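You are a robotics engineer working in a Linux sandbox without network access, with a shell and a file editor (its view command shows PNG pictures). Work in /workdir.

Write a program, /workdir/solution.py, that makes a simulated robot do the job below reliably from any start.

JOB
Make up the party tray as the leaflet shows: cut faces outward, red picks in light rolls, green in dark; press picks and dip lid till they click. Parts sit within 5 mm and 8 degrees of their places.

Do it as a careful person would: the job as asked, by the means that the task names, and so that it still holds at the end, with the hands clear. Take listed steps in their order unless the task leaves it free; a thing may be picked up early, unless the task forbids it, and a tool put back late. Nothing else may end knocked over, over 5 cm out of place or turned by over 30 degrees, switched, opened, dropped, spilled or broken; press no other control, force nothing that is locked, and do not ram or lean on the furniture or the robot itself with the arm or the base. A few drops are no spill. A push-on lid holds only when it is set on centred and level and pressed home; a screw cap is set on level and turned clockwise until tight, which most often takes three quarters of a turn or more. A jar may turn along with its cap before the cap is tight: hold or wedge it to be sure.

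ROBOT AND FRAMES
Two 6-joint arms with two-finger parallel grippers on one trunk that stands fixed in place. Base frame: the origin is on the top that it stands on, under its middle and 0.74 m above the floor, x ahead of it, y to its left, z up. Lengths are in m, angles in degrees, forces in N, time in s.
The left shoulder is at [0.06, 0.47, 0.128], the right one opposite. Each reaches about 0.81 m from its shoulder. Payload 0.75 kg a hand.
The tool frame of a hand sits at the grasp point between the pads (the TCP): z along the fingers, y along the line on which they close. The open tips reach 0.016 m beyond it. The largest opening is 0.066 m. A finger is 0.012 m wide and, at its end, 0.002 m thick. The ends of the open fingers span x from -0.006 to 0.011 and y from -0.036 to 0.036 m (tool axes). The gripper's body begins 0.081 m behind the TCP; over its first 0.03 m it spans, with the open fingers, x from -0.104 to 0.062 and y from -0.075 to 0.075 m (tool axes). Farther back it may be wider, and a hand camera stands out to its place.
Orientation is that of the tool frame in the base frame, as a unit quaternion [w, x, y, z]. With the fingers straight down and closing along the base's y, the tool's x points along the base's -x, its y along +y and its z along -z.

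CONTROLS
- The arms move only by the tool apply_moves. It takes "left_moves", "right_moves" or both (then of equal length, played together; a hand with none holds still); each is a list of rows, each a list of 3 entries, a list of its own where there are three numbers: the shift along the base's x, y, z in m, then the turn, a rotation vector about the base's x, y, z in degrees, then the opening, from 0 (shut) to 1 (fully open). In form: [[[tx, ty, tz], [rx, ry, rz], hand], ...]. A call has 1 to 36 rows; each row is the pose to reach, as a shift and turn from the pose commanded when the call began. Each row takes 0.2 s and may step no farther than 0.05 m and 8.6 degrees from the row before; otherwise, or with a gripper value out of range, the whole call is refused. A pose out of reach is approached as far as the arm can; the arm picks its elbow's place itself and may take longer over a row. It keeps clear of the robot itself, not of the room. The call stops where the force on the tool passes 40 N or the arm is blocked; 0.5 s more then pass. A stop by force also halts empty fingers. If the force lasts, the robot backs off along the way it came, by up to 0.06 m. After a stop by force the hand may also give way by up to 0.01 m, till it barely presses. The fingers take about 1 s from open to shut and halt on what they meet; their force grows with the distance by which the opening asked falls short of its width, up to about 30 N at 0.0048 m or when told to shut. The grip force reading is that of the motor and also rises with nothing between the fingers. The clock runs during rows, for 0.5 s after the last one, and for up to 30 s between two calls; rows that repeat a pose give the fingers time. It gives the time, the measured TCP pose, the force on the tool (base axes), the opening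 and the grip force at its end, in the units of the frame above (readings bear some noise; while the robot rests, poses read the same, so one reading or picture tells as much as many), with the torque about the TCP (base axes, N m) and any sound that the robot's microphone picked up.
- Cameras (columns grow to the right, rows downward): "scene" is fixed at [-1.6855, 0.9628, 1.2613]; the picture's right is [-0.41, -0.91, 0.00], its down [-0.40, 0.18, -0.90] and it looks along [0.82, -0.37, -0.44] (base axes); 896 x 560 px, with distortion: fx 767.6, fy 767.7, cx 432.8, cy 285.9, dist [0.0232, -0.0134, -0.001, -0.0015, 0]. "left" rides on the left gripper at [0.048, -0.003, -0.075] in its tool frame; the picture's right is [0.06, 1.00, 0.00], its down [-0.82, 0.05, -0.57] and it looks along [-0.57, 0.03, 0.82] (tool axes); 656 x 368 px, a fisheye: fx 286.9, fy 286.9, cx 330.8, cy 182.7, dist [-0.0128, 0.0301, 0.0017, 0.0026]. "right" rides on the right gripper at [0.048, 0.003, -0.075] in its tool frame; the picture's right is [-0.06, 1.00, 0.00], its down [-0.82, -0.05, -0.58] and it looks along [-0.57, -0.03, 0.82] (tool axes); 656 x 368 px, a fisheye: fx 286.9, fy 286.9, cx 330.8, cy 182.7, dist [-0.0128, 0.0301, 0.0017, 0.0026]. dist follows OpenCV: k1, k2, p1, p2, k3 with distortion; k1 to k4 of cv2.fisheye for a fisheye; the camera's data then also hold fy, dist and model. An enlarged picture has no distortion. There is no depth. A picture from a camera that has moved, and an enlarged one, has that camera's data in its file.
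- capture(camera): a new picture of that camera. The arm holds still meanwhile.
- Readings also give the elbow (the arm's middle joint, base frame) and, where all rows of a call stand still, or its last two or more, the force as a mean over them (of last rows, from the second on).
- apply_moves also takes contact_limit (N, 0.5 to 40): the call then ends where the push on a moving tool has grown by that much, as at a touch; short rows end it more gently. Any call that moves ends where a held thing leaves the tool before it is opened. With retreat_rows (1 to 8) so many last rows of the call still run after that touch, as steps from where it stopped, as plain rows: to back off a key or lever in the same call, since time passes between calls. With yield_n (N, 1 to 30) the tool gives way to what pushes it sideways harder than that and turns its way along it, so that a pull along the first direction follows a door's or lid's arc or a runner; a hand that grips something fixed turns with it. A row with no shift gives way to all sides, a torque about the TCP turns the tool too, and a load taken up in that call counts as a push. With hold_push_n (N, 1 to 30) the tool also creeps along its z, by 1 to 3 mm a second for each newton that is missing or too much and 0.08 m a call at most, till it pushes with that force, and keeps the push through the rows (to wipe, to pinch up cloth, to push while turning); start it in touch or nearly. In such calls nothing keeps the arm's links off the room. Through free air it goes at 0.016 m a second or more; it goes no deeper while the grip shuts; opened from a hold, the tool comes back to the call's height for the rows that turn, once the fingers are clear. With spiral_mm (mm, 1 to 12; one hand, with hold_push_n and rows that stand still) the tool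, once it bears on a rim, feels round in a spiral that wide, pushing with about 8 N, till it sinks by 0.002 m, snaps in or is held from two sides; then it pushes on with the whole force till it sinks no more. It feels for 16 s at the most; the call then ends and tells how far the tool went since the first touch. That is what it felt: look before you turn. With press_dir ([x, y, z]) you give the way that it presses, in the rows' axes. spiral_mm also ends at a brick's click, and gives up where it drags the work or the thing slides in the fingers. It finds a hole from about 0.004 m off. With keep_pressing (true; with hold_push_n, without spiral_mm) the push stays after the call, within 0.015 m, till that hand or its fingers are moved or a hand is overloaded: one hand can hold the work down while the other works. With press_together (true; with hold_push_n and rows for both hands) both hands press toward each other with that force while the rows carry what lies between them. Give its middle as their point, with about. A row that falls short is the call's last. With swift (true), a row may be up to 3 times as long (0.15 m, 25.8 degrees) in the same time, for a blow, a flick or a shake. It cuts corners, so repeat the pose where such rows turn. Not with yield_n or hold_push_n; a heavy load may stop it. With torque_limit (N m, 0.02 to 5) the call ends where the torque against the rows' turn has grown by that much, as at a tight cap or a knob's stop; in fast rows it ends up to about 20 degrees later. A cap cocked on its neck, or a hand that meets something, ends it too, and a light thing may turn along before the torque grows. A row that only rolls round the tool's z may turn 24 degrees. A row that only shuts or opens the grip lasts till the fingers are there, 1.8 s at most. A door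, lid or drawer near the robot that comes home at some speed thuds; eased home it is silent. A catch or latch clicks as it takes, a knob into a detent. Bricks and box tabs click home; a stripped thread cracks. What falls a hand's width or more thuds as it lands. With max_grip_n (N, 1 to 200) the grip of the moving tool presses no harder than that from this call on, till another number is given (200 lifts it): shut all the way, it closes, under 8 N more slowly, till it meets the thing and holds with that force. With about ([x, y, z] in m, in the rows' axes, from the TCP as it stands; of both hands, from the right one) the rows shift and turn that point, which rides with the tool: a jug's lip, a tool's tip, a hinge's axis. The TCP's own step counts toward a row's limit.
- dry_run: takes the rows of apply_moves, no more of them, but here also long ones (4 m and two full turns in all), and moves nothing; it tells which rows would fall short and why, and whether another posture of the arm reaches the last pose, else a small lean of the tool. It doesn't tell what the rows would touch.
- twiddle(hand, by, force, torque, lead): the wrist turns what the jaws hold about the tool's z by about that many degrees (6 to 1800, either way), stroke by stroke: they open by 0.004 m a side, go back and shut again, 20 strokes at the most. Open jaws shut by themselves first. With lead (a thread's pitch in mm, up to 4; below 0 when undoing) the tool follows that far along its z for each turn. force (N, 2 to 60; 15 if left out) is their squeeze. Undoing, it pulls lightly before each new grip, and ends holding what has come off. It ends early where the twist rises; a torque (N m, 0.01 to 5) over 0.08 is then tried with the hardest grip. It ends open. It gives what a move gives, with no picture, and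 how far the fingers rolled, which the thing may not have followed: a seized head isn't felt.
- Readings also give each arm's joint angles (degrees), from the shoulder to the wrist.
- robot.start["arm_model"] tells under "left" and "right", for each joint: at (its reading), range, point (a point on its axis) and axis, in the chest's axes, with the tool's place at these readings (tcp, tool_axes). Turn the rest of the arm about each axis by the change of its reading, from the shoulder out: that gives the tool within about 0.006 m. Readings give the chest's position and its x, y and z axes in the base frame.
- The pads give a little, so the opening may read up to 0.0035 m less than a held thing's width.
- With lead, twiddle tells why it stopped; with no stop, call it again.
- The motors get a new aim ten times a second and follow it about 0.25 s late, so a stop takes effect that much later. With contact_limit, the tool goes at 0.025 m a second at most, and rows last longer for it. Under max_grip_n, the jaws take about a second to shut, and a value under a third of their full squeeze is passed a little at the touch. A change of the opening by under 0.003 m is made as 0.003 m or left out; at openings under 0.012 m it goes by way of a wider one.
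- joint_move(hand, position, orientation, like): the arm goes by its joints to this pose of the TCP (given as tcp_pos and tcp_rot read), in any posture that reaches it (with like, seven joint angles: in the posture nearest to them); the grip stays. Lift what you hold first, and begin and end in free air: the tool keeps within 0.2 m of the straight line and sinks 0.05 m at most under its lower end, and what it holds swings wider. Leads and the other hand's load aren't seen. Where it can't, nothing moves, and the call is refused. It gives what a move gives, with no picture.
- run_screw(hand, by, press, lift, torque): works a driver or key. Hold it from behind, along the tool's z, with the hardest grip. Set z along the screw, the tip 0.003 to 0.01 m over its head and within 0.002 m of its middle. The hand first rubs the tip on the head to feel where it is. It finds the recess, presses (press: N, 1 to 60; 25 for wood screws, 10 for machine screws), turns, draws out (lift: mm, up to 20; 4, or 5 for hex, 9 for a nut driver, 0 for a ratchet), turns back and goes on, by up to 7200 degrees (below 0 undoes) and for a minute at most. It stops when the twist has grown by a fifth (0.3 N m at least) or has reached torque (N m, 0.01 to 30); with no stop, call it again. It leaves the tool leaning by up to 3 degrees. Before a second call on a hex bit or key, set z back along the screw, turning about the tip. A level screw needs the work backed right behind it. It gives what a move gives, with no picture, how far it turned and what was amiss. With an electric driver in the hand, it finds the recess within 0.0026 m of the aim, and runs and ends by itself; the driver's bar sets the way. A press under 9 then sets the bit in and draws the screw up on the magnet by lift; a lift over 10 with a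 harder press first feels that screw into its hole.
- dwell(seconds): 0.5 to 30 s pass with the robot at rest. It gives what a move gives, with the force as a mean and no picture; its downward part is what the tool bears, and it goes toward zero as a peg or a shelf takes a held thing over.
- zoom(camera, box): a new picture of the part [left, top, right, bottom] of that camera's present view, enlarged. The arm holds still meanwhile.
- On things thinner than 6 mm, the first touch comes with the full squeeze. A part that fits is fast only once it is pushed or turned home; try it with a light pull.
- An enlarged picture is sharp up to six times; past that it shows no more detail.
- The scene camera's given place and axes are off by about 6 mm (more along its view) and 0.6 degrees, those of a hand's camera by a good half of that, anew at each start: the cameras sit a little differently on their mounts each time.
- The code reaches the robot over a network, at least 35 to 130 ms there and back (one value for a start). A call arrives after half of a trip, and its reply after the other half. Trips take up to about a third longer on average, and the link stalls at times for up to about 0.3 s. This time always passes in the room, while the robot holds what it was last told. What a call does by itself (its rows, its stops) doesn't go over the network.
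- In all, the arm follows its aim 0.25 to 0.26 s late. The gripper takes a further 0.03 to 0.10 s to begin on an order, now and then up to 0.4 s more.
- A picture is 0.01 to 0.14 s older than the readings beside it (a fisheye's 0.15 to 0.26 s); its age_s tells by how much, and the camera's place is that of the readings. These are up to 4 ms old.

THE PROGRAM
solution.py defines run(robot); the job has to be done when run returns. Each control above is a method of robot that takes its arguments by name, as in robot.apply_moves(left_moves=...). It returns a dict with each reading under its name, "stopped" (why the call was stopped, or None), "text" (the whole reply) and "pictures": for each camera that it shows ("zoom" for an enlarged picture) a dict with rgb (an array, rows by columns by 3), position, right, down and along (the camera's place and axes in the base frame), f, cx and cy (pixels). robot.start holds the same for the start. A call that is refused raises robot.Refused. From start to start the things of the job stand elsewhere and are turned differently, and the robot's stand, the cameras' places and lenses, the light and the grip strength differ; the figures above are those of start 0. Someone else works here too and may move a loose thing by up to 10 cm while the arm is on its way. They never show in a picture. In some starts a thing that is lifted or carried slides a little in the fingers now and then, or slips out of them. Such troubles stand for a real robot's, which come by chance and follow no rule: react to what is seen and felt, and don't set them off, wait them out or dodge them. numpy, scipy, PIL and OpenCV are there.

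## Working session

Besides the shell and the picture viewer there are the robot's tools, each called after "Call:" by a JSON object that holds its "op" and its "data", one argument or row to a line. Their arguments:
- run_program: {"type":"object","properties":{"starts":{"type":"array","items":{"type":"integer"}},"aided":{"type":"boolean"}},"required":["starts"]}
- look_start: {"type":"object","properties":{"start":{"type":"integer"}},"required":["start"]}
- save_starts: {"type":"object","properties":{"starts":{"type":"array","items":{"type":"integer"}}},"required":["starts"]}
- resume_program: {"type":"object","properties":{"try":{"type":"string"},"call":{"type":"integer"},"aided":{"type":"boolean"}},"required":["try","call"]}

Start 0 reads:
clock: 0.0
left_tcp_pos: [0.3657, 0.2008, 0.2089]
left_tcp_rot: [-0.005, 0.002, 1.0, 0.005]
left_force: [0.1, 0.2, 0.0]
left_wrist_torque: [-0.02, 0.01, 0.03]
left_gripper_width: 0.066
left_finger_force: 0.0
left_joint angles: [41.4, 9.9, 0.0, 81.0, 0.0, 90.0, 41.1]
left_elbow: [0.143, 0.3972, 0.413]
right_tcp_pos: [0.3496, -0.6884, 0.2006]
right_tcp_rot: [-0.011, 0.003, 1.0, 0.009]
right_force: [-0.8, -0.5, 0.5]
right_wrist_torque: [-0.02, 0.01, 0.01]
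right_gripper_width: 0.066
right_finger_force: 0.2
right_joint angles: [-37.0, 1.9, 0.0, 93.0, 0.0, 86.7, -36.8]
right_elbow: [0.1152, -0.512, 0.4261]
chest position: [-0.0, -0.0001, 0.1281]
chest axes: [[1.0, 0.0, 0.0], [0.0, 1.0, 0.0], [0.0, 0.0, 1.0]]
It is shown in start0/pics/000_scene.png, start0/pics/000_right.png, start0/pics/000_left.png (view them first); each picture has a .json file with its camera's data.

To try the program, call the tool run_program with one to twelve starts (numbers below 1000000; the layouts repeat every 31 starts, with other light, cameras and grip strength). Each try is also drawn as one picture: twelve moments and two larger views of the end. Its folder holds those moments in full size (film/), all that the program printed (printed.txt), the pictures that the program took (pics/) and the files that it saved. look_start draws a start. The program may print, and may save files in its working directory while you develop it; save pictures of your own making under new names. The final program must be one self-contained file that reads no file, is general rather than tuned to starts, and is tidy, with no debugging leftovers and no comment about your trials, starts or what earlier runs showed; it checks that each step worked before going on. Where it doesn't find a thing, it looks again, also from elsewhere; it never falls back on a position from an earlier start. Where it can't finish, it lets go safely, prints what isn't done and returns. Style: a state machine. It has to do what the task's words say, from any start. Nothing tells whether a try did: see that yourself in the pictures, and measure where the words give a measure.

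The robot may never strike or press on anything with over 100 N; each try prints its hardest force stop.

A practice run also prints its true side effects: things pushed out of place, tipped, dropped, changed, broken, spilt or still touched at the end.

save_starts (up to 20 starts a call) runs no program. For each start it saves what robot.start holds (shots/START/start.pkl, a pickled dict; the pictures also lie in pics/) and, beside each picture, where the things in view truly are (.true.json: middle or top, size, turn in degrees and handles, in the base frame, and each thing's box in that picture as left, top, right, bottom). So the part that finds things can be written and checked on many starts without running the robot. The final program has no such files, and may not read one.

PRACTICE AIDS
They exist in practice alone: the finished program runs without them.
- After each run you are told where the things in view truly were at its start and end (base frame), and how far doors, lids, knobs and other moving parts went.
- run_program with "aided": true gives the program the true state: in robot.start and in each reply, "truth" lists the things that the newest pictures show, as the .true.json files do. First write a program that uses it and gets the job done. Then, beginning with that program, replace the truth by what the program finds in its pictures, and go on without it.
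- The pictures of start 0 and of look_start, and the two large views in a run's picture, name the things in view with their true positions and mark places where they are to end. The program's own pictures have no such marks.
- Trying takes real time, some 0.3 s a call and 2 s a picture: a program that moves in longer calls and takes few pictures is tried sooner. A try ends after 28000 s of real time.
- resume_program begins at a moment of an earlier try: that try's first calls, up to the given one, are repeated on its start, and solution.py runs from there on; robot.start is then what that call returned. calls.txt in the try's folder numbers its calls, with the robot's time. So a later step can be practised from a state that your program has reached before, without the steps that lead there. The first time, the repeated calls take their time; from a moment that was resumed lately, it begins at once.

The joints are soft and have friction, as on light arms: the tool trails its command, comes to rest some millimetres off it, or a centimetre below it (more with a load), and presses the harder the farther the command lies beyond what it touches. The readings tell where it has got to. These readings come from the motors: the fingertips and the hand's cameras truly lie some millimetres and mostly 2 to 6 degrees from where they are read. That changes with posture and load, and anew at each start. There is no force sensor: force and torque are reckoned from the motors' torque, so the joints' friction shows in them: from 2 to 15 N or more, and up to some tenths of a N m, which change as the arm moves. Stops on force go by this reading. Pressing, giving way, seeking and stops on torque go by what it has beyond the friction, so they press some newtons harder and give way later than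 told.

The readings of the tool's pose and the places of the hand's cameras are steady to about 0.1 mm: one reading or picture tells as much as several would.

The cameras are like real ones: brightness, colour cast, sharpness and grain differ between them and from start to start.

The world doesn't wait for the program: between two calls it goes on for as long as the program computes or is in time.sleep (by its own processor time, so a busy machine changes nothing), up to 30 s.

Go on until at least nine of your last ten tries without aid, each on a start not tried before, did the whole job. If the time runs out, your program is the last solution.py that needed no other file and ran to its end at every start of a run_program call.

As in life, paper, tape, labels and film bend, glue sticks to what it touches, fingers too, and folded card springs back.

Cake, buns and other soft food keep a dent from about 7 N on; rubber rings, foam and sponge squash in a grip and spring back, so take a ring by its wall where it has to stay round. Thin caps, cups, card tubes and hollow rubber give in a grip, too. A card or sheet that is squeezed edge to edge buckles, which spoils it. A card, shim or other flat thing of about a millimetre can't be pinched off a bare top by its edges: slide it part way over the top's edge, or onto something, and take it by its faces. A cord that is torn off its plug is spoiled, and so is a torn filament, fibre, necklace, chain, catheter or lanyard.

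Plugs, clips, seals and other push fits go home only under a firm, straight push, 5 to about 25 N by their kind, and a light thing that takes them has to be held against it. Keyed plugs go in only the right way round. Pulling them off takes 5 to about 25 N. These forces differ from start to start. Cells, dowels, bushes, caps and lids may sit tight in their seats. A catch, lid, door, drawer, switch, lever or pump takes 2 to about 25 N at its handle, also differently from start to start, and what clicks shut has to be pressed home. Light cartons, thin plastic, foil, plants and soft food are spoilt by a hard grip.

```bash
cd /workdir; ls -laR . | head -50; for f in start0/pics/*.json; do echo $f; cat $f; echo; done; nproc; python3 -c "import cv2,sys,scipy,numpy;print(cv2.__version__,sys.version,scipy.__version__,numpy.__version__)"
```

```text
.:
total 16
drwxr-xr-x  4 agent agent 4096 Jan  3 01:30 .
drwxr-xr-x 22 root  root  4096 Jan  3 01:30 ..
drwxr-xr-x  2 agent agent 4096 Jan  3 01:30 pics
drwxr-xr-x  3 agent agent 4096 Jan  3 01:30 start0

./pics:
total 8
drwxr-xr-x 2 agent agent 4096 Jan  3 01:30 .
drwxr-xr-x 4 agent agent 4096 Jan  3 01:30 ..

./start0:
total 12
drwxr-xr-x 3 agent agent 4096 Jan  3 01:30 .
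drwxr-xr-x 4 agent agent 4096 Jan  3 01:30 ..
drwxr-xr-x 2 agent agent 4096 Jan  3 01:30 pics

./start0/pics:
total 1476
drwxr-xr-x 2 agent agent   4096 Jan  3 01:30 .
drwxr-xr-x 3 agent agent   4096 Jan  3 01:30 ..
-rw-r--r-- 1 agent agent    268 Jan  1  1970 000_left.json
-rw-r--r-- 1 agent agent 329768 Jan  1  1970 000_left.png
-rw-r--r-- 1 agent agent    276 Jan  1  1970 000_right.json
-rw-r--r-- 1 agent agent 304639 Jan  1  1970 000_right.png
-rw-r--r-- 1 agent agent    279 Jan  1  1970 000_scene.json
-rw-r--r-- 1 agent agent 850662 Jan  1  1970 000_scene.png
start0/pics/000_left.json
{"position": [0.32, 0.1976, 0.2845], "right": [-0.0569, 0.9983, 0.01], "down": [0.823, 0.0411, 0.5665], "along": [0.5651, 0.0405, -0.824], "f": 286.9, "cx": 330.8, "cy": 182.7, "fy": 286.9, "dist": [-0.0128, 0.0301, 0.0017, 0.0026], "model": "fisheye", "age_s": 0.195}
start0/pics/000_right.json
{"position": [0.3037, -0.6859, 0.2758], "right": [0.0634, 0.9979, 0.0145], "down": [0.8292, -0.0608, 0.5556], "along": [0.5553, -0.0233, -0.8313], "f": 286.9, "cx": 330.8, "cy": 182.7, "fy": 286.9, "dist": [-0.0128, 0.0301, 0.0017, 0.0026], "model": "fisheye", "age_s": 0.239}
start0/pics/000_scene.json
{"position": [-1.6855, 0.9628, 1.2613], "right": [-0.4077, -0.9131, 0.0], "down": [-0.4014, 0.1792, -0.8982], "along": [0.8202, -0.3662, -0.4396], "f": 767.6, "cx": 432.8, "cy": 285.9, "fy": 767.7, "dist": [0.0232, -0.0134, -0.001, -0.0015, 0], "model": "radial", "age_s": 0.055}
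2
4.12.0 3.13.15 (main, Aug  5 2026, 12:25:43) [GCC 15.3.0] 1.16.1 2.3.5
```

View /workdir/start0/pics/000_scene.png

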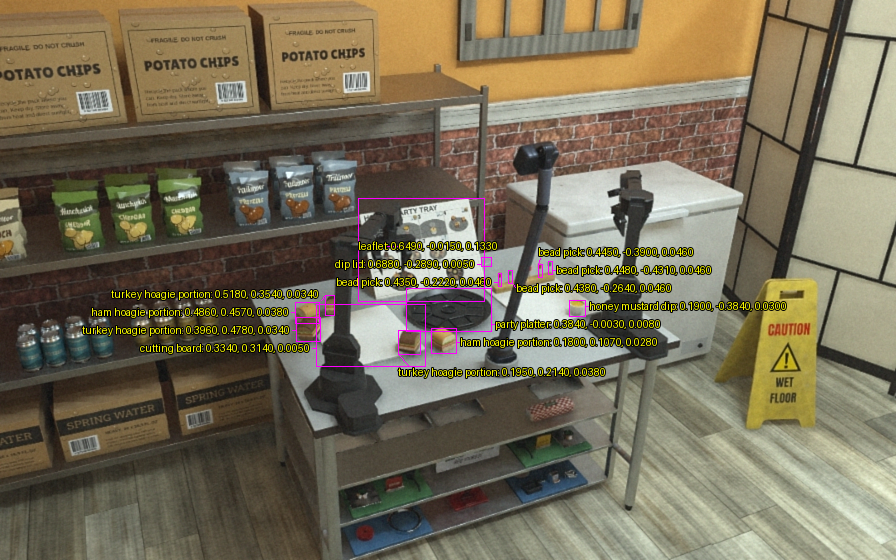

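View /workdir/start0/pics/000_right.png

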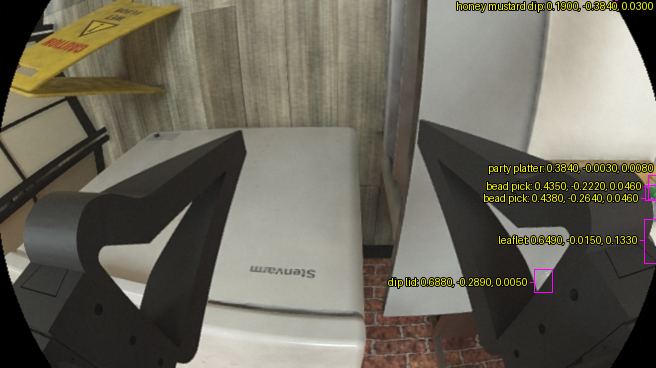

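View /workdir/start0/pics/000_left.png

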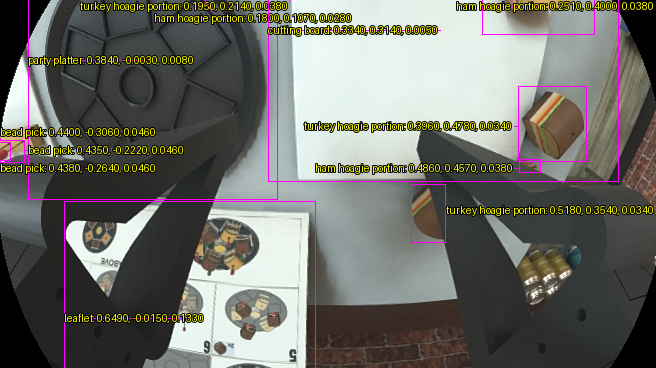

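Call:
{"op": "save_starts", "data": {
  "starts": [0,1,2,3,4,5,6,7,8,9,10,11,12,13,14,15,16,17,18,19]
}}

```text
shots/0: start.pkl, pics/000_scene.true.json, pics/000_right.true.json, pics/000_left.true.json
shots/1: start.pkl, pics/000_scene.true.json, pics/000_right.true.json, pics/000_left.true.json
shots/2: start.pkl, pics/000_scene.true.json, pics/000_right.true.json, pics/000_left.true.json
shots/3: start.pkl, pics/000_scene.true.json, pics/000_right.true.json, pics/000_left.true.json
shots/4: start.pkl, pics/000_scene.true.json, pics/000_right.true.json, pics/000_left.true.json
shots/5: start.pkl, pics/000_scene.true.json, pics/000_right.true.json, pics/000_left.true.json
shots/6: start.pkl, pics/000_scene.true.json, pics/000_right.true.json, pics/000_left.true.json
shots/7: start.pkl, pics/000_scene.true.json, pics/000_right.true.json, pics/000_left.true.json
shots/8: start.pkl, pics/000_scene.true.json, pics/000_right.true.json, pics/000_left.true.json
shots/9: start.pkl, pics/000_scene.true.json, pics/000_right.true.json, pics/000_left.true.json
shots/10: start.pkl, pics/000_scene.true.json, pics/000_right.true.json, pics/000_left.true.json
shots/11: start.pkl, pics/000_scene.true.json, pics/000_right.true.json, pics/000_left.true.json
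shots/12: start.pkl, pics/000_scene.true.json, pics/000_right.true.json, pics/000_left.true.json
shots/13: start.pkl, pics/000_scene.true.json, pics/000_right.true.json, pics/000_left.true.json
shots/14: start.pkl, pics/000_scene.true.json, pics/000_right.true.json, pics/000_left.true.json
shots/15: start.pkl, pics/000_scene.true.json, pics/000_right.true.json, pics/000_left.true.json
shots/16: start.pkl, pics/000_scene.true.json, pics/000_right.true.json, pics/000_left.true.json
shots/17: start.pkl, pics/000_scene.true.json, pics/000_right.true.json, pics/000_left.true.json
shots/18: start.pkl, pics/000_scene.true.json, pics/000_right.true.json, pics/000_left.true.json
shots/19: start.pkl, pics/000_scene.true.json, pics/000_right.true.json, pics/000_left.true.json
```

```bash
cd /workdir; ls -R shots/0; cat shots/0/pics/000_scene.true.json; echo; python3 -c "
import pickle
s=pickle.load(open('shots/0/start.pkl','rb'))
for k,v in s.items():
    if k=='pictures':
        for c,p in v.items(): print(c,{a:(b if a!='rgb' else b.shape) for a,b in p.items()})
    else: print(k,':',v)
"
```

```text
shots/0:
pics
start.pkl

shots/0/pics:
000_left.json
000_left.png
000_left.true.json
000_right.json
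000_right.png
000_right.true.json
000_scene.json
000_scene.png
000_scene.true.json
{"time_s": 0.0, "things": [{"name": "party platter", "centre": [0.384, -0.003, 0.008], "size": [0.292, 0.292, 0.016], "yaw": -87.0, "tilt": 0, "foot_top_z": [0.0, 0.016], "box": [406, 288, 491, 331]}, {"name": "ham hoagie portion", "centre": [0.251, 0.4, 0.038], "size": [0.056, 0.05, 0.056], "yaw": -69.0, "tilt": 0, "foot_top_z": [0.01, 0.066]}, {"name": "turkey hoagie portion", "centre": [0.518, 0.354, 0.034], "size": [0.056, 0.05, 0.056], "yaw": 69.0, "tilt": 16, "foot_top_z": [0.0, 0.068], "box": [325, 295, 334, 315]}, {"name": "ham hoagie portion", "centre": [0.486, 0.457, 0.038], "size": [0.056, 0.05, 0.056], "yaw": -157.0, "tilt": 0, "foot_top_z": [0.01, 0.066], "box": [295, 302, 319, 323]}, {"name": "turkey hoagie portion", "centre": [0.195, 0.214, 0.038], "size": [0.056, 0.05, 0.056], "yaw": -40.0, "tilt": 0, "foot_top_z": [0.01, 0.066], "box": [398, 330, 420, 354]}, {"name": "ham hoagie portion", "centre": [0.18, 0.107, 0.028], "size": [0.056, 0.05, 0.056], "yaw": -72.0, "tilt": 0, "foot_top_z": [0.0, 0.056], "box": [431, 328, 456, 353]}, {"name": "turkey hoagie portion", "centre": [0.396, 0.478, 0.034], "size": [0.056, 0.05, 0.056], "yaw": -133.0, "tilt": 12, "foot_top_z": [-0.001, 0.07], "box": [296, 317, 320, 341]}, {"name": "honey mustard dip", "centre": [0.19, -0.384, 0.03], "size": [0.052, 0.052, 0.04], "yaw": 146.0, "tilt": 0, "foot_top_z": [0.01, 0.05], "box": [569, 300, 585, 316]}, {"name": "bead pick", "centre": [0.435, -0.222, 0.046], "size": [0.013, 0.013, 0.072], "yaw": -87.0, "tilt": 2, "foot_top_z": [0.01, 0.082], "box": [498, 273, 501, 286]}, {"name": "bead pick", "centre": [0.438, -0.264, 0.046], "size": [0.013, 0.013, 0.072], "yaw": -87.0, "tilt": 2, "foot_top_z":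 [0.01, 0.082], "box": [508, 270, 512, 283]}, {"name": "bead pick", "centre": [0.44, -0.306, 0.046], "size": [0.013, 0.013, 0.072], "yaw": -87.0, "tilt": 2, "foot_top_z": [0.01, 0.082]}, {"name": "bead pick", "centre": [0.445, -0.39, 0.046], "size": [0.013, 0.013, 0.072], "yaw": -87.0, "tilt": 2, "foot_top_z": [0.01, 0.082], "box": [538, 264, 542, 277]}, {"name": "bead pick", "centre": [0.448, -0.431, 0.046], "size": [0.013, 0.013, 0.072], "yaw": -87.0, "tilt": 2, "foot_top_z": [0.01, 0.082], "box": [548, 261, 552, 274]}, {"name": "dip lid", "centre": [0.688, -0.289, 0.005], "size": [0.058, 0.058, 0.01], "yaw": 152.0, "tilt": 0, "foot_top_z": [0.0, 0.01], "box": [481, 257, 491, 266]}, {"name": "cutting board", "centre": [0.334, 0.314, 0.005], "size": [0.28, 0.32, 0.01], "yaw": -87.0, "tilt": 0, "foot_top_z": [0.0, 0.01], "box": [316, 304, 425, 366]}, {"name": "leaflet", "centre": [0.649, -0.015, 0.133], "size": [0.42, 0.193, 0.265], "yaw": -90.0, "tilt": 0, "foot_top_z": [0.0, 0.265], "box": [358, 198, 484, 301]}]}
stopped : None
text : clock: 0.0
left_tcp_pos: [0.3657, 0.2008, 0.2089]
left_tcp_rot: [-0.005, 0.002, 1.0, 0.005]
left_force: [0.1, 0.2, 0.0]
left_wrist_torque: [-0.02, 0.01, 0.03]
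left_gripper_width: 0.066
left_finger_force: 0.0
left_joint angles: [41.4, 9.9, 0.0, 81.0, 0.0, 90.0, 41.1]
left_elbow: [0.143, 0.3972, 0.413]
right_tcp_pos: [0.3496, -0.6884, 0.2006]
right_tcp_rot: [-0.011, 0.003, 1.0, 0.009]
right_force: [-0.8, -0.5, 0.5]
right_wrist_torque: [-0.02, 0.01, 0.01]
right_gripper_width: 0.066
right_finger_force: 0.2
right_joint angles: [-37.0, 1.9, 0.0, 93.0, 0.0, 86.7, -36.8]
right_elbow: [0.1152, -0.512, 0.4261]
chest position: [-0.0, -0.0001, 0.1281]
chest axes: [[1.0, 0.0, 0.0], [0.0, 1.0, 0.0], [0.0, 0.0, 1.0]]
clock : 0.0
left_tcp_pos : [0.3657, 0.2008, 0.2089]
left_tcp_rot : [-0.005, 0.002, 1.0, 0.005]
left_force : [0.1, 0.2, 0.0]
left_wrist_torque : [-0.02, 0.01, 0.03]
left_gripper_width : 0.066
left_finger_force : 0.0
left_joint angles : [41.4, 9.9, 0.0, 81.0, 0.0, 90.0, 41.1]
left_elbow : [0.143, 0.3972, 0.413]
right_tcp_pos : [0.3496, -0.6884, 0.2006]
right_tcp_rot : [-0.011, 0.003, 1.0, 0.009]
right_force : [-0.8, -0.5, 0.5]
right_wrist_torque : [-0.02, 0.01, 0.01]
right_gripper_width : 0.066
right_finger_force : 0.2
right_joint angles : [-37.0, 1.9, 0.0, 93.0, 0.0, 86.7, -36.8]
right_elbow : [0.1152, -0.512, 0.4261]
chest position : [-0.0, -0.0001, 0.1281]
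chest axes : [[1.0, 0.0, 0.0], [0.0, 1.0, 0.0], [0.0, 0.0, 1.0]]
scene {'position': array([-1.6855,  0.9628,  1.2613]), 'right': array([-0.4077, -0.9131,  0.    ]), 'down': array([-0.4014,  0.1792, -0.8982]), 'along': array([ 0.8202, -0.3662, -0.4396]), 'f': 767.6, 'cx': 432.8, 'cy': 285.9, 'fy': 767.7, 'dist': array([ 0.0232, -0.0134, -0.001 , -0.0015,  0.    ]), 'model': 'radial', 'age_s': 0.055, 'rgb': (560, 896, 3)}
right {'position': array([ 0.3037, -0.6859,  0.2758]), 'right': array([0.0634, 0.9979, 0.0145]), 'down': array([ 0.8292, -0.0608,  0.5556]), 'along': array([ 0.5553, -0.0233, -0.8313]), 'f': 286.9, 'cx': 330.8, 'cy': 182.7, 'fy': 286.9, 'dist': array([-0.0128,  0.0301,  0.0017,  0.0026]), 'model': 'fisheye', 'age_s': 0.239, 'rgb': (368, 656, 3)}
left {'position': array([0.32  , 0.1976, 0.2845]), 'right': array([-0.0569,  0.9983,  0.01  ]), 'down': array([0.823 , 0.0411, 0.5665]), 'along': array([ 0.5651,  0.0405, -0.824 ]), 'f': 286.9, 'cx': 330.8, 'cy': 182.7, 'fy': 286.9, 'dist': array([-0.0128,  0.0301,  0.0017,  0.0026]), 'model': 'fisheye', 'age_s': 0.195, 'rgb': (368, 656, 3)}
arm_model : {'left': {'at': [41.41, 9.91, 0.0, 81.0, 0.0, 89.98, 41.11], 'range': [[-175.0, 175.0], [-104.0, 70.0], [0.0, 0.0], [2.0, 178.0], [-175.0, 175.0], [-105.0, 126.0], [-175.0, 175.0]], 'point': [[0.06, 0.47, -0.048], [0.06, 0.47, 0.0], [0.06, 0.47, 0.0], [0.1427, 0.3971, 0.2853], [0.2927, 0.2648, 0.2822], [0.3677, 0.1987, 0.2806], [0.3665, 0.1997, 0.1758]], 'axis': [[0.0, 0.0, -1.0], [0.6614, 0.75, 0.0], [0.0, 0.0, 0.0], [0.6614, 0.75, 0.0], [-0.7499, 0.6613, 0.0158], [0.6614, 0.75, 0.0001], [0.0115, -0.0103, 0.9999]], 'slides': [False, False, False, False, False, False, False], 'tcp': [0.3655, 0.2007, 0.0809], 'tool_axes': [[-0.9999, 0.0043, 0.0108], [0.0044, 0.9999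, 0.0102], [-0.0107, 0.0103, -0.9999]]}, 'right': {'at': [-37.03, 1.88, 0.0, 93.02, -0.02, 86.74, -36.8], 'range': [[-175.0, 175.0], [-104.0, 70.0], [0.0, 0.0], [2.0, 178.0], [-175.0, 175.0], [-105.0, 126.0], [-175.0, 175.0]], 'point': [[0.06, -0.47, -0.048], [0.06, -0.47, 0.0], [0.06, -0.47, 0.0], [0.1154, -0.5118, 0.2979], [0.2744, -0.6318, 0.2808], [0.354, -0.6918, 0.2723], [0.3516, -0.69, 0.1676]], 'axis': [[0.0, 0.0, 1.0], [0.6023, 0.7983, 0.0], [0.0, 0.0, 0.0], [0.6023, 0.7983, 0.0], [0.7954, -0.6001, -0.0854], [0.6023, 0.7983, -0.0003], [-0.023, 0.017, -0.9996]], 'slides': [False, False, False, False, False, False, False], 'tcp': [0.3494, -0.6884, 0.0726], 'tool_axes': [[-0.9997, 0.0047, 0.0223], [0.0051, 0.9998, 0.0168], [-0.0222, 0.017, -0.9996]]}}
```

Call:
{"op": "save_starts", "data": {
  "starts": [20,21,22,23,24,25,26,27,28,29,30]
}}

```text
shots/20: start.pkl, pics/000_scene.true.json, pics/000_right.true.json, pics/000_left.true.json
shots/21: start.pkl, pics/000_scene.true.json, pics/000_right.true.json, pics/000_left.true.json
shots/22: start.pkl, pics/000_scene.true.json, pics/000_right.true.json, pics/000_left.true.json
shots/23: start.pkl, pics/000_scene.true.json, pics/000_right.true.json, pics/000_left.true.json
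shots/24: start.pkl, pics/000_scene.true.json, pics/000_right.true.json, pics/000_left.true.json
shots/25: start.pkl, pics/000_scene.true.json, pics/000_right.true.json, pics/000_left.true.json
shots/26: start.pkl, pics/000_scene.true.json, pics/000_right.true.json, pics/000_left.true.json
shots/27: start.pkl, pics/000_scene.true.json, pics/000_right.true.json, pics/000_left.true.json
shots/28: start.pkl, pics/000_scene.true.json, pics/000_right.true.json, pics/000_left.true.json
shots/29: start.pkl, pics/000_scene.true.json, pics/000_right.true.json, pics/000_left.true.json
shots/30: start.pkl, pics/000_scene.true.json, pics/000_right.true.json, pics/000_left.true.json
```

```bash
cd /workdir; cat > ana.py <<'E'
import json,pickle,numpy as np
for i in range(31):
    s=pickle.load(open(f'shots/{i}/start.pkl','rb'))
    th={}
    for c in ['scene','left','right']:
        for t in json.load(open(f'shots/{i}/pics/000_{c}.true.json'))['things']:
            th[(t['name'],tuple(t['centre']))]=t
    print('== start',i,s['left_tcp_pos'],s['right_tcp_pos'],'scene',s['pictures']['scene']['position'], s['chest position'])
    for k,t in sorted(th.items()):
        print('   ',t['name'],t['centre'],t['size'],t['yaw'],t['tilt'],t['foot_top_z'],{a:b for a,b in t.items() if a not in('name','centre','size','yaw','tilt','foot_top_z','box')} or '')
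E
python3 ana.py > all.txt; head -130 all.txt; grep == all.txt
```

```text
== start 0 [0.3657, 0.2008, 0.2089] [0.3496, -0.6884, 0.2006] scene [-1.6855  0.9628  1.2613] [-0.0, -0.0001, 0.1281]
    bead pick [0.435, -0.222, 0.046] [0.013, 0.013, 0.072] -87.0 2 [0.01, 0.082] 
    bead pick [0.438, -0.264, 0.046] [0.013, 0.013, 0.072] -87.0 2 [0.01, 0.082] 
    bead pick [0.44, -0.306, 0.046] [0.013, 0.013, 0.072] -87.0 2 [0.01, 0.082] 
    bead pick [0.445, -0.39, 0.046] [0.013, 0.013, 0.072] -87.0 2 [0.01, 0.082] 
    bead pick [0.448, -0.431, 0.046] [0.013, 0.013, 0.072] -87.0 2 [0.01, 0.082] 
    cutting board [0.334, 0.314, 0.005] [0.28, 0.32, 0.01] -87.0 0 [0.0, 0.01] 
    dip lid [0.688, -0.289, 0.005] [0.058, 0.058, 0.01] 152.0 0 [0.0, 0.01] 
    ham hoagie portion [0.18, 0.107, 0.028] [0.056, 0.05, 0.056] -72.0 0 [0.0, 0.056] 
    ham hoagie portion [0.251, 0.4, 0.038] [0.056, 0.05, 0.056] -69.0 0 [0.01, 0.066] 
    ham hoagie portion [0.486, 0.457, 0.038] [0.056, 0.05, 0.056] -157.0 0 [0.01, 0.066] 
    honey mustard dip [0.19, -0.384, 0.03] [0.052, 0.052, 0.04] 146.0 0 [0.01, 0.05] 
    leaflet [0.649, -0.015, 0.133] [0.42, 0.193, 0.265] -90.0 0 [0.0, 0.265] 
    party platter [0.384, -0.003, 0.008] [0.292, 0.292, 0.016] -87.0 0 [0.0, 0.016] 
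    turkey hoagie portion [0.195, 0.214, 0.038] [0.056, 0.05, 0.056] -40.0 0 [0.01, 0.066] 
    turkey hoagie portion [0.396, 0.478, 0.034] [0.056, 0.05, 0.056] -133.0 12 [-0.001, 0.07] 
    turkey hoagie portion [0.518, 0.354, 0.034] [0.056, 0.05, 0.056] 69.0 16 [0.0, 0.068] 
== start 1 [0.3121, 0.1657, 0.2518] [0.3263, -0.1325, 0.2359] scene [-1.5571  1.3473  1.2744] [0.0002, -0.0, 0.1279]
    bead pick [0.477, -0.216, 0.046] [0.013, 0.013, 0.072] -89.0 2 [0.01, 0.082] 
    bead pick [0.478, -0.3, 0.046] [0.013, 0.013, 0.072] -89.0 2 [0.01, 0.082] 
    bead pick [0.478, -0.258, 0.046] [0.013, 0.013, 0.072] -89.0 2 [0.01, 0.082] 
    bead pick [0.479, -0.342, 0.046] [0.013, 0.013, 0.072] -89.0 2 [0.01, 0.082] 
    bead pick [0.48, -0.426, 0.046] [0.013, 0.013, 0.072] -89.0 2 [0.01, 0.082] 
    bead pick [0.48, -0.384, 0.046] [0.013, 0.013, 0.072] -89.0 2 [0.01, 0.082] 
    cutting board [0.365, 0.319, 0.005] [0.28, 0.32, 0.01] -93.0 0 [0.0, 0.01] 
    dip lid [0.292, -0.465, 0.015] [0.058, 0.058, 0.01] 36.0 21 [-0.004, 0.034] 
    ham hoagie portion [0.292, 0.49, 0.034] [0.056, 0.05, 0.056] -59.0 23 [-0.003, 0.07] 
    ham hoagie portion [0.423, 0.369, 0.038] [0.056, 0.05, 0.056] -170.0 0 [0.01, 0.066] 
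    ham hoagie portion [0.445, 0.201, 0.038] [0.056, 0.05, 0.056] -34.0 0 [0.01, 0.066] 
    honey mustard dip [0.58, -0.435, 0.02] [0.052, 0.052, 0.04] 101.0 0 [0.0, 0.04] 
    party platter [0.39, -0.01, 0.008] [0.292, 0.292, 0.016] -90.0 0 [0.0, 0.016] 
    turkey hoagie portion [0.162, 0.182, 0.028] [0.056, 0.05, 0.056] 54.0 0 [0.0, 0.056] 
    turkey hoagie portion [0.172, 0.262, 0.033] [0.056, 0.05, 0.056] 32.0 20 [-0.003, 0.069] 
    turkey hoagie portion [0.273, 0.224, 0.038] [0.056, 0.05, 0.056] -49.0 0 [0.01, 0.066] 
== start 2 [0.3344, 0.1095, 0.2081] [0.31, -0.7333, 0.1995] scene [-0.0759  0.003   0.6648] [-0.0001, -0.0, 0.1279]
    bead pick [0.455, -0.292, 0.046] [0.013, 0.013, 0.072] -85.0 2 [0.01, 0.082] 
    bead pick [0.459, -0.334, 0.046] [0.013, 0.013, 0.072] -85.0 2 [0.01, 0.082] 
    bead pick [0.462, -0.375, 0.046] [0.013, 0.013, 0.072] -85.0 2 [0.01, 0.082] 
    bead pick [0.466, -0.417, 0.046] [0.013, 0.013, 0.072] -85.0 2 [0.01, 0.082] 
    bead pick [0.47, -0.459, 0.046] [0.013, 0.013, 0.072] -85.0 2 [0.01, 0.082] 
    bead pick [0.473, -0.501, 0.046] [0.013, 0.013, 0.072] -85.0 2 [0.01, 0.082] 
    cutting board [0.358, 0.265, 0.005] [0.28, 0.32, 0.01] -86.0 0 [0.0, 0.01] 
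    dip lid [0.632, -0.516, 0.005] [0.058, 0.058, 0.01] 84.0 0 [0.0, 0.01] 
    ham hoagie portion [0.216, 0.297, 0.038] [0.056, 0.05, 0.056] -119.0 0 [0.01, 0.066] 
    ham hoagie portion [0.391, 0.14, 0.038] [0.056, 0.05, 0.056] -81.0 0 [0.01, 0.066] 
    ham hoagie portion [0.475, 0.427, 0.036] [0.056, 0.05, 0.056] 141.0 16 [-0.002, 0.073] 
    honey mustard dip [0.407, -0.506, 0.03] [0.052, 0.052, 0.04] -128.0 0 [0.01, 0.05] 
    party platter [0.39, -0.06, 0.008] [0.292, 0.292, 0.016] -90.0 0 [0.0, 0.016] 
    turkey hoagie portion [0.217, 0.156, 0.038] [0.056, 0.05, 0.056] -147.0 0 [0.01, 0.066] 
    turkey hoagie portion [0.244, 0.424, 0.033] [0.056, 0.05, 0.056] 113.0 18 [-0.002, 0.068] 
    turkey hoagie portion [0.542, 0.334, 0.033] [0.056, 0.05, 0.056] -9.0 16 [-0.002, 0.067] 
== start 3 [0.3131, 0.1637, 0.2637] [0.3346, -0.1108, 0.2081] scene [-0.0859  0.0046  0.6515] [-0.0001, 0.0, 0.128]
    bead pick [0.461, -0.399, 0.046] [0.013, 0.013, 0.072] -91.0 2 [0.01, 0.082] 
    bead pick [0.461, -0.357, 0.046] [0.013, 0.013, 0.072] -91.0 2 [0.01, 0.082] 
    bead pick [0.461, -0.315, 0.046] [0.013, 0.013, 0.072] -91.0 2 [0.01, 0.082] 
    bead pick [0.462, -0.273, 0.046] [0.013, 0.013, 0.072] -91.0 2 [0.01, 0.082] 
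    bead pick [0.462, -0.231, 0.046] [0.013, 0.013, 0.072] -91.0 2 [0.01, 0.082] 
    bead pick [0.463, -0.189, 0.046] [0.013, 0.013, 0.072] -91.0 2 [0.01, 0.082] 
    cutting board [0.346, -0.292, 0.016] [0.28, 0.32, 0.032] -91.0 0 [0.0, 0.032] 
    dip lid [0.248, -0.357, 0.015] [0.058, 0.058, 0.01] 59.0 0 [0.01, 0.02] 
    ham hoagie portion [0.143, 0.296, 0.028] [0.056, 0.05, 0.056] 74.0 0 [0.0, 0.056] 
    ham hoagie portion [0.253, 0.515, 0.035] [0.056, 0.05, 0.056] -163.0 16 [-0.001, 0.071] 
    ham hoagie portion [0.476, 0.487, 0.038] [0.056, 0.05, 0.056] 43.0 0 [0.01, 0.066] 
    honey mustard dip [0.211, -0.18, 0.03] [0.052, 0.052, 0.04] 39.0 0 [0.01, 0.05] 
    party platter [0.373, 0.026, 0.008] [0.292, 0.292, 0.016] -86.0 0 [0.0, 0.016] 
    turkey hoagie portion [0.369, 0.432, 0.038] [0.056, 0.05, 0.056] -113.0 0 [0.01, 0.066] 
    turkey hoagie portion [0.517, 0.401, 0.034] [0.056, 0.05, 0.056] 131.0 11 [-0.001, 0.069] 
    turkey hoagie portion [0.534, 0.313, 0.028] [0.056, 0.05, 0.056] -56.0 0 [0.0, 0.056] 
== start 4 [0.314, 0.1619, 0.2716] [0.3269, -0.1321, 0.2087] scene [-1.728   1.3181  1.283 ] [0.0001, -0.0001, 0.128]
    bead pick [0.481, -0.429, 0.046] [0.013, 0.013, 0.072] -92.0 2 [0.01, 0.082] 
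    bead pick [0.485, -0.345, 0.046] [0.013, 0.013, 0.072] -92.0 2 [0.01, 0.082] 
    bead pick [0.487, -0.303, 0.046] [0.013, 0.013, 0.072] -92.0 2 [0.01, 0.082] 
    bead pick [0.489, -0.261, 0.046] [0.013, 0.013, 0.072] -92.0 2 [0.01, 0.082] 
    bead pick [0.49, -0.219, 0.046] [0.013, 0.013, 0.072] -92.0 2 [0.01, 0.082] 
    cutting board [0.337, 0.332, 0.005] [0.28, 0.32, 0.01] -88.0 0 [0.0, 0.01] 
    cutting board [0.371, -0.318, 0.016] [0.28, 0.32, 0.032] -92.0 0 [0.0, 0.032] 
    dip lid [0.398, -0.376, 0.015] [0.058, 0.058, 0.01] -81.0 0 [0.01, 0.02] 
    ham hoagie portion [0.262, 0.492, 0.034] [0.056, 0.05, 0.056] 109.0 14 [-0.002, 0.069] 
    ham hoagie portion [0.374, 0.243, 0.038] [0.056, 0.05, 0.056] -12.0 0 [0.01, 0.066] 
    ham hoagie portion [0.401, 0.423, 0.038] [0.056, 0.05, 0.056] 2.0 0 [0.01, 0.066] 
    honey mustard dip [0.552, -0.331, 0.02] [0.052, 0.052, 0.04] 54.0 0 [0.0, 0.04] 
    party platter [0.371, 0.015, 0.008] [0.292, 0.292, 0.016] -86.0 0 [0.0, 0.016] 
    turkey hoagie portion [0.156, 0.257, 0.033] [0.056, 0.05, 0.056] -96.0 15 [0.0, 0.067] 
    turkey hoagie portion [0.25, 0.228, 0.038] [0.056, 0.05, 0.056] 101.0 0 [0.01, 0.066] 
    turkey hoagie portion [0.564, 0.337, 0.028] [0.056, 0.05, 0.056] 101.0 0 [0.0, 0.056] 
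== start 5 [0.333, 0.1145, 0.2083] [0.3676, -0.1958, 0.2087] scene [-0.0944  0.001   0.6428] [0.0001, 0.0, 0.128]
    bead pick [0.471, -0.225, 0.046] [0.013, 0.013, 0.072] -88.0 2 [0.01, 0.082] 
    bead pick [0.473, -0.267, 0.046] [0.013, 0.013, 0.072] -88.0 2 [0.01, 0.082] 
    bead pick [0.475, -0.309, 0.046] [0.013, 0.013, 0.072] -88.0 2 [0.01, 0.082] 
    bead pick [0.476, -0.351, 0.046] [0.013, 0.013, 0.072] -88.0 2 [0.01, 0.082] 
    bead pick [0.478, -0.393, 0.046] [0.013, 0.013, 0.072] -88.0 2 [0.01, 0.082] 
    bead pick [0.48, -0.435, 0.046] [0.013, 0.013, 0.072] -88.0 2 [0.01, 0.082] 
    cutting board [0.36, -0.334, 0.016] [0.28, 0.32, 0.032] -88.0 0 [0.0, 0.032] 
    dip lid [0.276, -0.442, 0.015] [0.058, 0.058, 0.01] -69.0 0 [0.01, 0.02] 
    ham hoagie portion [0.262, 0.49, 0.032] [0.056, 0.05, 0.056] 96.0 15 [-0.002, 0.067] 
    ham hoagie portion [0.437, 0.224, 0.038] [0.056, 0.05, 0.056] -37.0 0 [0.01, 0.066] 
    ham hoagie portion [0.478, 0.379, 0.038] [0.056, 0.05, 0.056] 158.0 0 [0.01, 0.066] 
    honey mustard dip [0.57, -0.352, 0.02] [0.052, 0.052, 0.04] 75.0 0 [0.0, 0.04] 
    party platter [0.39, -0.01, 0.008] [0.292, 0.292, 0.016] -90.0 0 [0.0, 0.016] 
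    turkey hoagie portion [0.193, 0.259, 0.038] [0.056, 0.05, 0.056] -177.0 0 [0.01, 0.066] 
    turkey hoagie portion [0.277, 0.319, 0.038] [0.056, 0.05, 0.056] 0.0 0 [0.01, 0.066] 
    turkey hoagie portion [0.446, 0.496, 0.033] [0.056, 0.05, 0.056] -70.0 19 [-0.003, 0.068] 
== start 6 [0.32, 0.1503, 0.276] [0.3411, -0.0881, 0.2283] scene [-2.5584  1.128   1.3446] [-0.0001, -0.0001, 0.1279]
    bead pick [0.466, -0.178, 0.046] [0.013, 0.013, 0.072] -86.0 2 [0.01, 0.082] 
    cutting board [0.339, 0.364, 0.005] [0.28, 0.32, 0.01] -95.0 0 [0.0, 0.01] 
    cutting board [0.358, -0.289, 0.016] [0.28, 0.32, 0.032] -86.0 0 [0.0, 0.032] 
    dip lid [0.646, -0.248, 0.005] [0.058, 0.058, 0.01] 61.0 0 [0.0, 0.01] 
    ham hoagie portion [0.257, 0.487, 0.038] [0.056, 0.05, 0.056] -99.0 0 [0.01, 0.066] 
    ham hoagie portion [0.298, 0.263, 0.038] [0.056, 0.05, 0.056] 90.0 0 [0.01, 0.066] 
    ham hoagie portion [0.438, 0.372, 0.038] [0.056, 0.05, 0.056] -112.0 0 [0.01, 0.066] 
    honey mustard dip [0.2, -0.249, 0.03] [0.052, 0.052, 0.04] 105.0 0 [0.01, 0.05] 
    leaflet [0.651, 0.051, 0.133] [0.42, 0.193, 0.265] -89.0 0 [0.0, 0.265] 
    party platter [0.368, 0.037, 0.008] [0.292, 0.292, 0.016] -95.0 0 [0.0, 0.016] 
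    turkey hoagie portion [0.133, 0.252, 0.028] [0.056, 0.05, 0.056] -120.0 0 [0.0, 0.056] 
    turkey hoagie portion [0.247, 0.371, 0.038] [0.056, 0.05, 0.056] 136.0 0 [0.01, 0.066] 
    turkey hoagie portion [0.497, 0.513, 0.034] [0.056, 0.05, 0.056] 1.0 15 [0.0, 0.067] 
== start 7 [0.3797, 0.1704, 0.2078] [0.3383, -0.703, 0.1987] scene [-1.9192  0.9028  1.2912] [0.0001, 0.0, 0.1281]
    bead pick [0.485, -0.431, 0.046] [0.013, 0.013, 0.072] -90.0 2 [0.01, 0.082] 
    bead pick [0.485, -0.389, 0.046] [0.013, 0.013, 0.072] -90.0 2 [0.01, 0.082] 
    bead pick [0.485, -0.347, 0.046] [0.013, 0.013, 0.072] -90.0 2 [0.01, 0.082] 
    bead pick [0.485, -0.305, 0.046] [0.013, 0.013, 0.072] -90.0 2 [0.01, 0.082] 
    bead pick [0.485, -0.263, 0.046] [0.013, 0.013, 0.072] -90.0 2 [0.01, 0.082] 
    bead pick [0.485, -0.221, 0.046] [0.013, 0.013, 0.072] -90.0 2 [0.01, 0.082] 
    cutting board [0.37, 0.305, 0.005] [0.28, 0.32, 0.01] -90.0 0 [0.0, 0.01] 
    dip lid [0.631, -0.333, 0.005] [0.058, 0.058, 0.01] -95.0 0 [0.0, 0.01] 
    ham hoagie portion [0.168, 0.352, 0.028] [0.056, 0.05, 0.056] -139.0 0 [0.0, 0.056] 
    ham hoagie portion [0.335, 0.368, 0.038] [0.056, 0.05, 0.056] 80.0 0 [0.01, 0.066] 
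    ham hoagie portion [0.569, 0.353, 0.028] [0.056, 0.05, 0.056] 72.0 0 [0.0, 0.056] 
    honey mustard dip [0.312, -0.221, 0.03] [0.052, 0.052, 0.04] 178.0 0 [0.01, 0.05] 
    party platter [0.378, -0.006, 0.008] [0.292, 0.292, 0.016] -87.0 0 [0.0, 0.016] 
== start 0 [0.3657, 0.2008, 0.2089] [0.3496, -0.6884, 0.2006] scene [-1.6855  0.9628  1.2613] [-0.0, -0.0001, 0.1281]
== start 1 [0.3121, 0.1657, 0.2518] [0.3263, -0.1325, 0.2359] scene [-1.5571  1.3473  1.2744] [0.0002, -0.0, 0.1279]
== start 2 [0.3344, 0.1095, 0.2081] [0.31, -0.7333, 0.1995] scene [-0.0759  0.003   0.6648] [-0.0001, -0.0, 0.1279]
== start 3 [0.3131, 0.1637, 0.2637] [0.3346, -0.1108, 0.2081] scene [-0.0859  0.0046  0.6515] [-0.0001, 0.0, 0.128]
== start 4 [0.314, 0.1619, 0.2716] [0.3269, -0.1321, 0.2087] scene [-1.728   1.3181  1.283 ] [0.0001, -0.0001, 0.128]
== start 5 [0.333, 0.1145, 0.2083] [0.3676, -0.1958, 0.2087] scene [-0.0944  0.001   0.6428] [0.0001, 0.0, 0.128]
== start 6 [0.32, 0.1503, 0.276] [0.3411, -0.0881, 0.2283] scene [-2.5584  1.128   1.3446] [-0.0001, -0.0001, 0.1279]
== start 7 [0.3797, 0.1704, 0.2078] [0.3383, -0.703, 0.1987] scene [-1.9192  0.9028  1.2912] [0.0001, 0.0, 0.1281]
== start 8 [0.31, 0.1693, 0.2676] [0.3132, -0.1623, 0.2558] scene [-0.0865 -0.0017  0.6506] [0.0001, -0.0001, 0.1279]
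== start 9 [0.3219, 0.1432, 0.231] [0.3625, -0.2048, 0.2096] scene [-1.6523  1.309   1.2604] [-0.0, 0.0, 0.128]
== start 10 [0.3175, 0.1537, 0.2569] [0.3299, -0.1243, 0.2291] scene [-0.0855  0.005   0.6519] [-0.0, 0.0001, 0.128]
== start 11 [0.3388, 0.0939, 0.2077] [0.3232, -0.1421, 0.264] scene [-1.6301  1.2531  1.3146] [-0.0001, -0.0001, 0.128]
== start 12 [0.3215, 0.1455, 0.2644] [0.3205, -0.1472, 0.2088] scene [-1.1435  1.3005  1.5572] [0.0, -0.0001, 0.1281]
== start 13 [0.3093, 0.1712, 0.258] [0.3156, -0.1574, 0.2627] scene [-0.0845  0.0011  0.6528] [-0.0001, -0.0001, 0.1282]
== start 14 [0.3466, 0.064, 0.2078] [0.3451, -0.234, 0.235] scene [-0.0865  0.0058  0.6508] [0.0002, -0.0, 0.128]
== start 15 [0.3278, 0.1304, 0.2341] [0.3958, -0.4698, 0.228] scene [-2.1543  1.6591  1.2597] [-0.0002, 0.0001, 0.128]
== start 16 [0.3438, 0.0744, 0.2078] [0.3547, -0.2189, 0.2095] scene [-0.0867  0.0015  0.6504] [0.0, -0.0001, 0.128]
== start 17 [0.3307, 0.1216, 0.2585] [0.3338, -0.1133, 0.208] scene [-1.5092  1.2339  1.5769] [0.0001, 0.0001, 0.1278]
== start 18 [0.3278, 0.1272, 0.2084] [0.3151, -0.1575, 0.2089] scene [-0.0894  0.0015  0.6475] [0.0001, 0.0002, 0.1281]
== start 19 [0.3376, 0.1002, 0.2076] [0.317, -0.1547, 0.2478] scene [-0.2924  1.2703  1.501 ] [-0.0, -0.0001, 0.1281]
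== start 20 [0.3404, 0.0906, 0.208] [0.3128, -0.1631, 0.2352] scene [-1.1018  1.6433  1.4387] [-0.0001, 0.0001, 0.1279]
== start 21 [0.3645, 0.2031, 0.2088] [0.3286, -0.1288, 0.2583] scene [-2.8891  0.6732  1.1272] [0.0002, 0.0001, 0.1281]
== start 22 [0.334, 0.1104, 0.2085] [0.3118, -0.164, 0.2487] scene [-0.0808 -0.0058  0.6577] [-0.0, -0.0001, 0.1279]
== start 23 [0.3349, 0.1072, 0.2081] [0.3192, -0.1498, 0.2079] scene [-0.082   0.0008  0.656 ] [0.0, -0.0001, 0.1283]
== start 24 [0.3366, 0.1012, 0.2075] [0.3028, -0.1815, 0.2731] scene [-0.081   0.0075  0.6578] [-0.0001, 0.0001, 0.1279]
== start 25 [0.3326, 0.1164, 0.238] [0.3357, -0.1043, 0.2077] scene [-0.0871  0.0105  0.6507] [0.0001, -0.0002, 0.1281]
== start 26 [0.3093, 0.1704, 0.2825] [0.3198, -0.1478, 0.2086] scene [-0.0817  0.014   0.658 ] [0.0, 0.0, 0.1281]
== start 27 [0.332, 0.1165, 0.2082] [0.3307, -0.1216, 0.2085] scene [-1.5888  1.7265  1.4469] [0.0, 0.0001, 0.1281]
== start 28 [0.3276, 0.1311, 0.2554] [0.3956, -0.4696, 0.2475] scene [-2.1923  1.1739  1.4164] [-0.0001, -0.0001, 0.1279]
== start 29 [0.3206, 0.1476, 0.274] [0.3292, -0.713, 0.1995] scene [-0.696   1.7681  1.512 ] [-0.0001, -0.0001, 0.1278]
== start 30 [0.3353, 0.1084, 0.2349] [0.3655, -0.1993, 0.2086] scene [-0.0878  0.0037  0.6492] [0.0001, -0.0001, 0.1282]
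```

```bash
cd /workdir; mkdir -p v; python3 -c "
import cv2,numpy as np
for k,r in enumerate([range(0,6),range(6,12),range(12,18),range(18,24),range(24,30)]):
    ims=[cv2.imread(f'shots/{i}/pics/000_scene.png') for i in r]
    cv2.imwrite(f'v/sc{k}.png',np.vstack([np.hstack(ims[j:j+2]) for j in (0,2,4)]))
"
```

```text
(no output)
```

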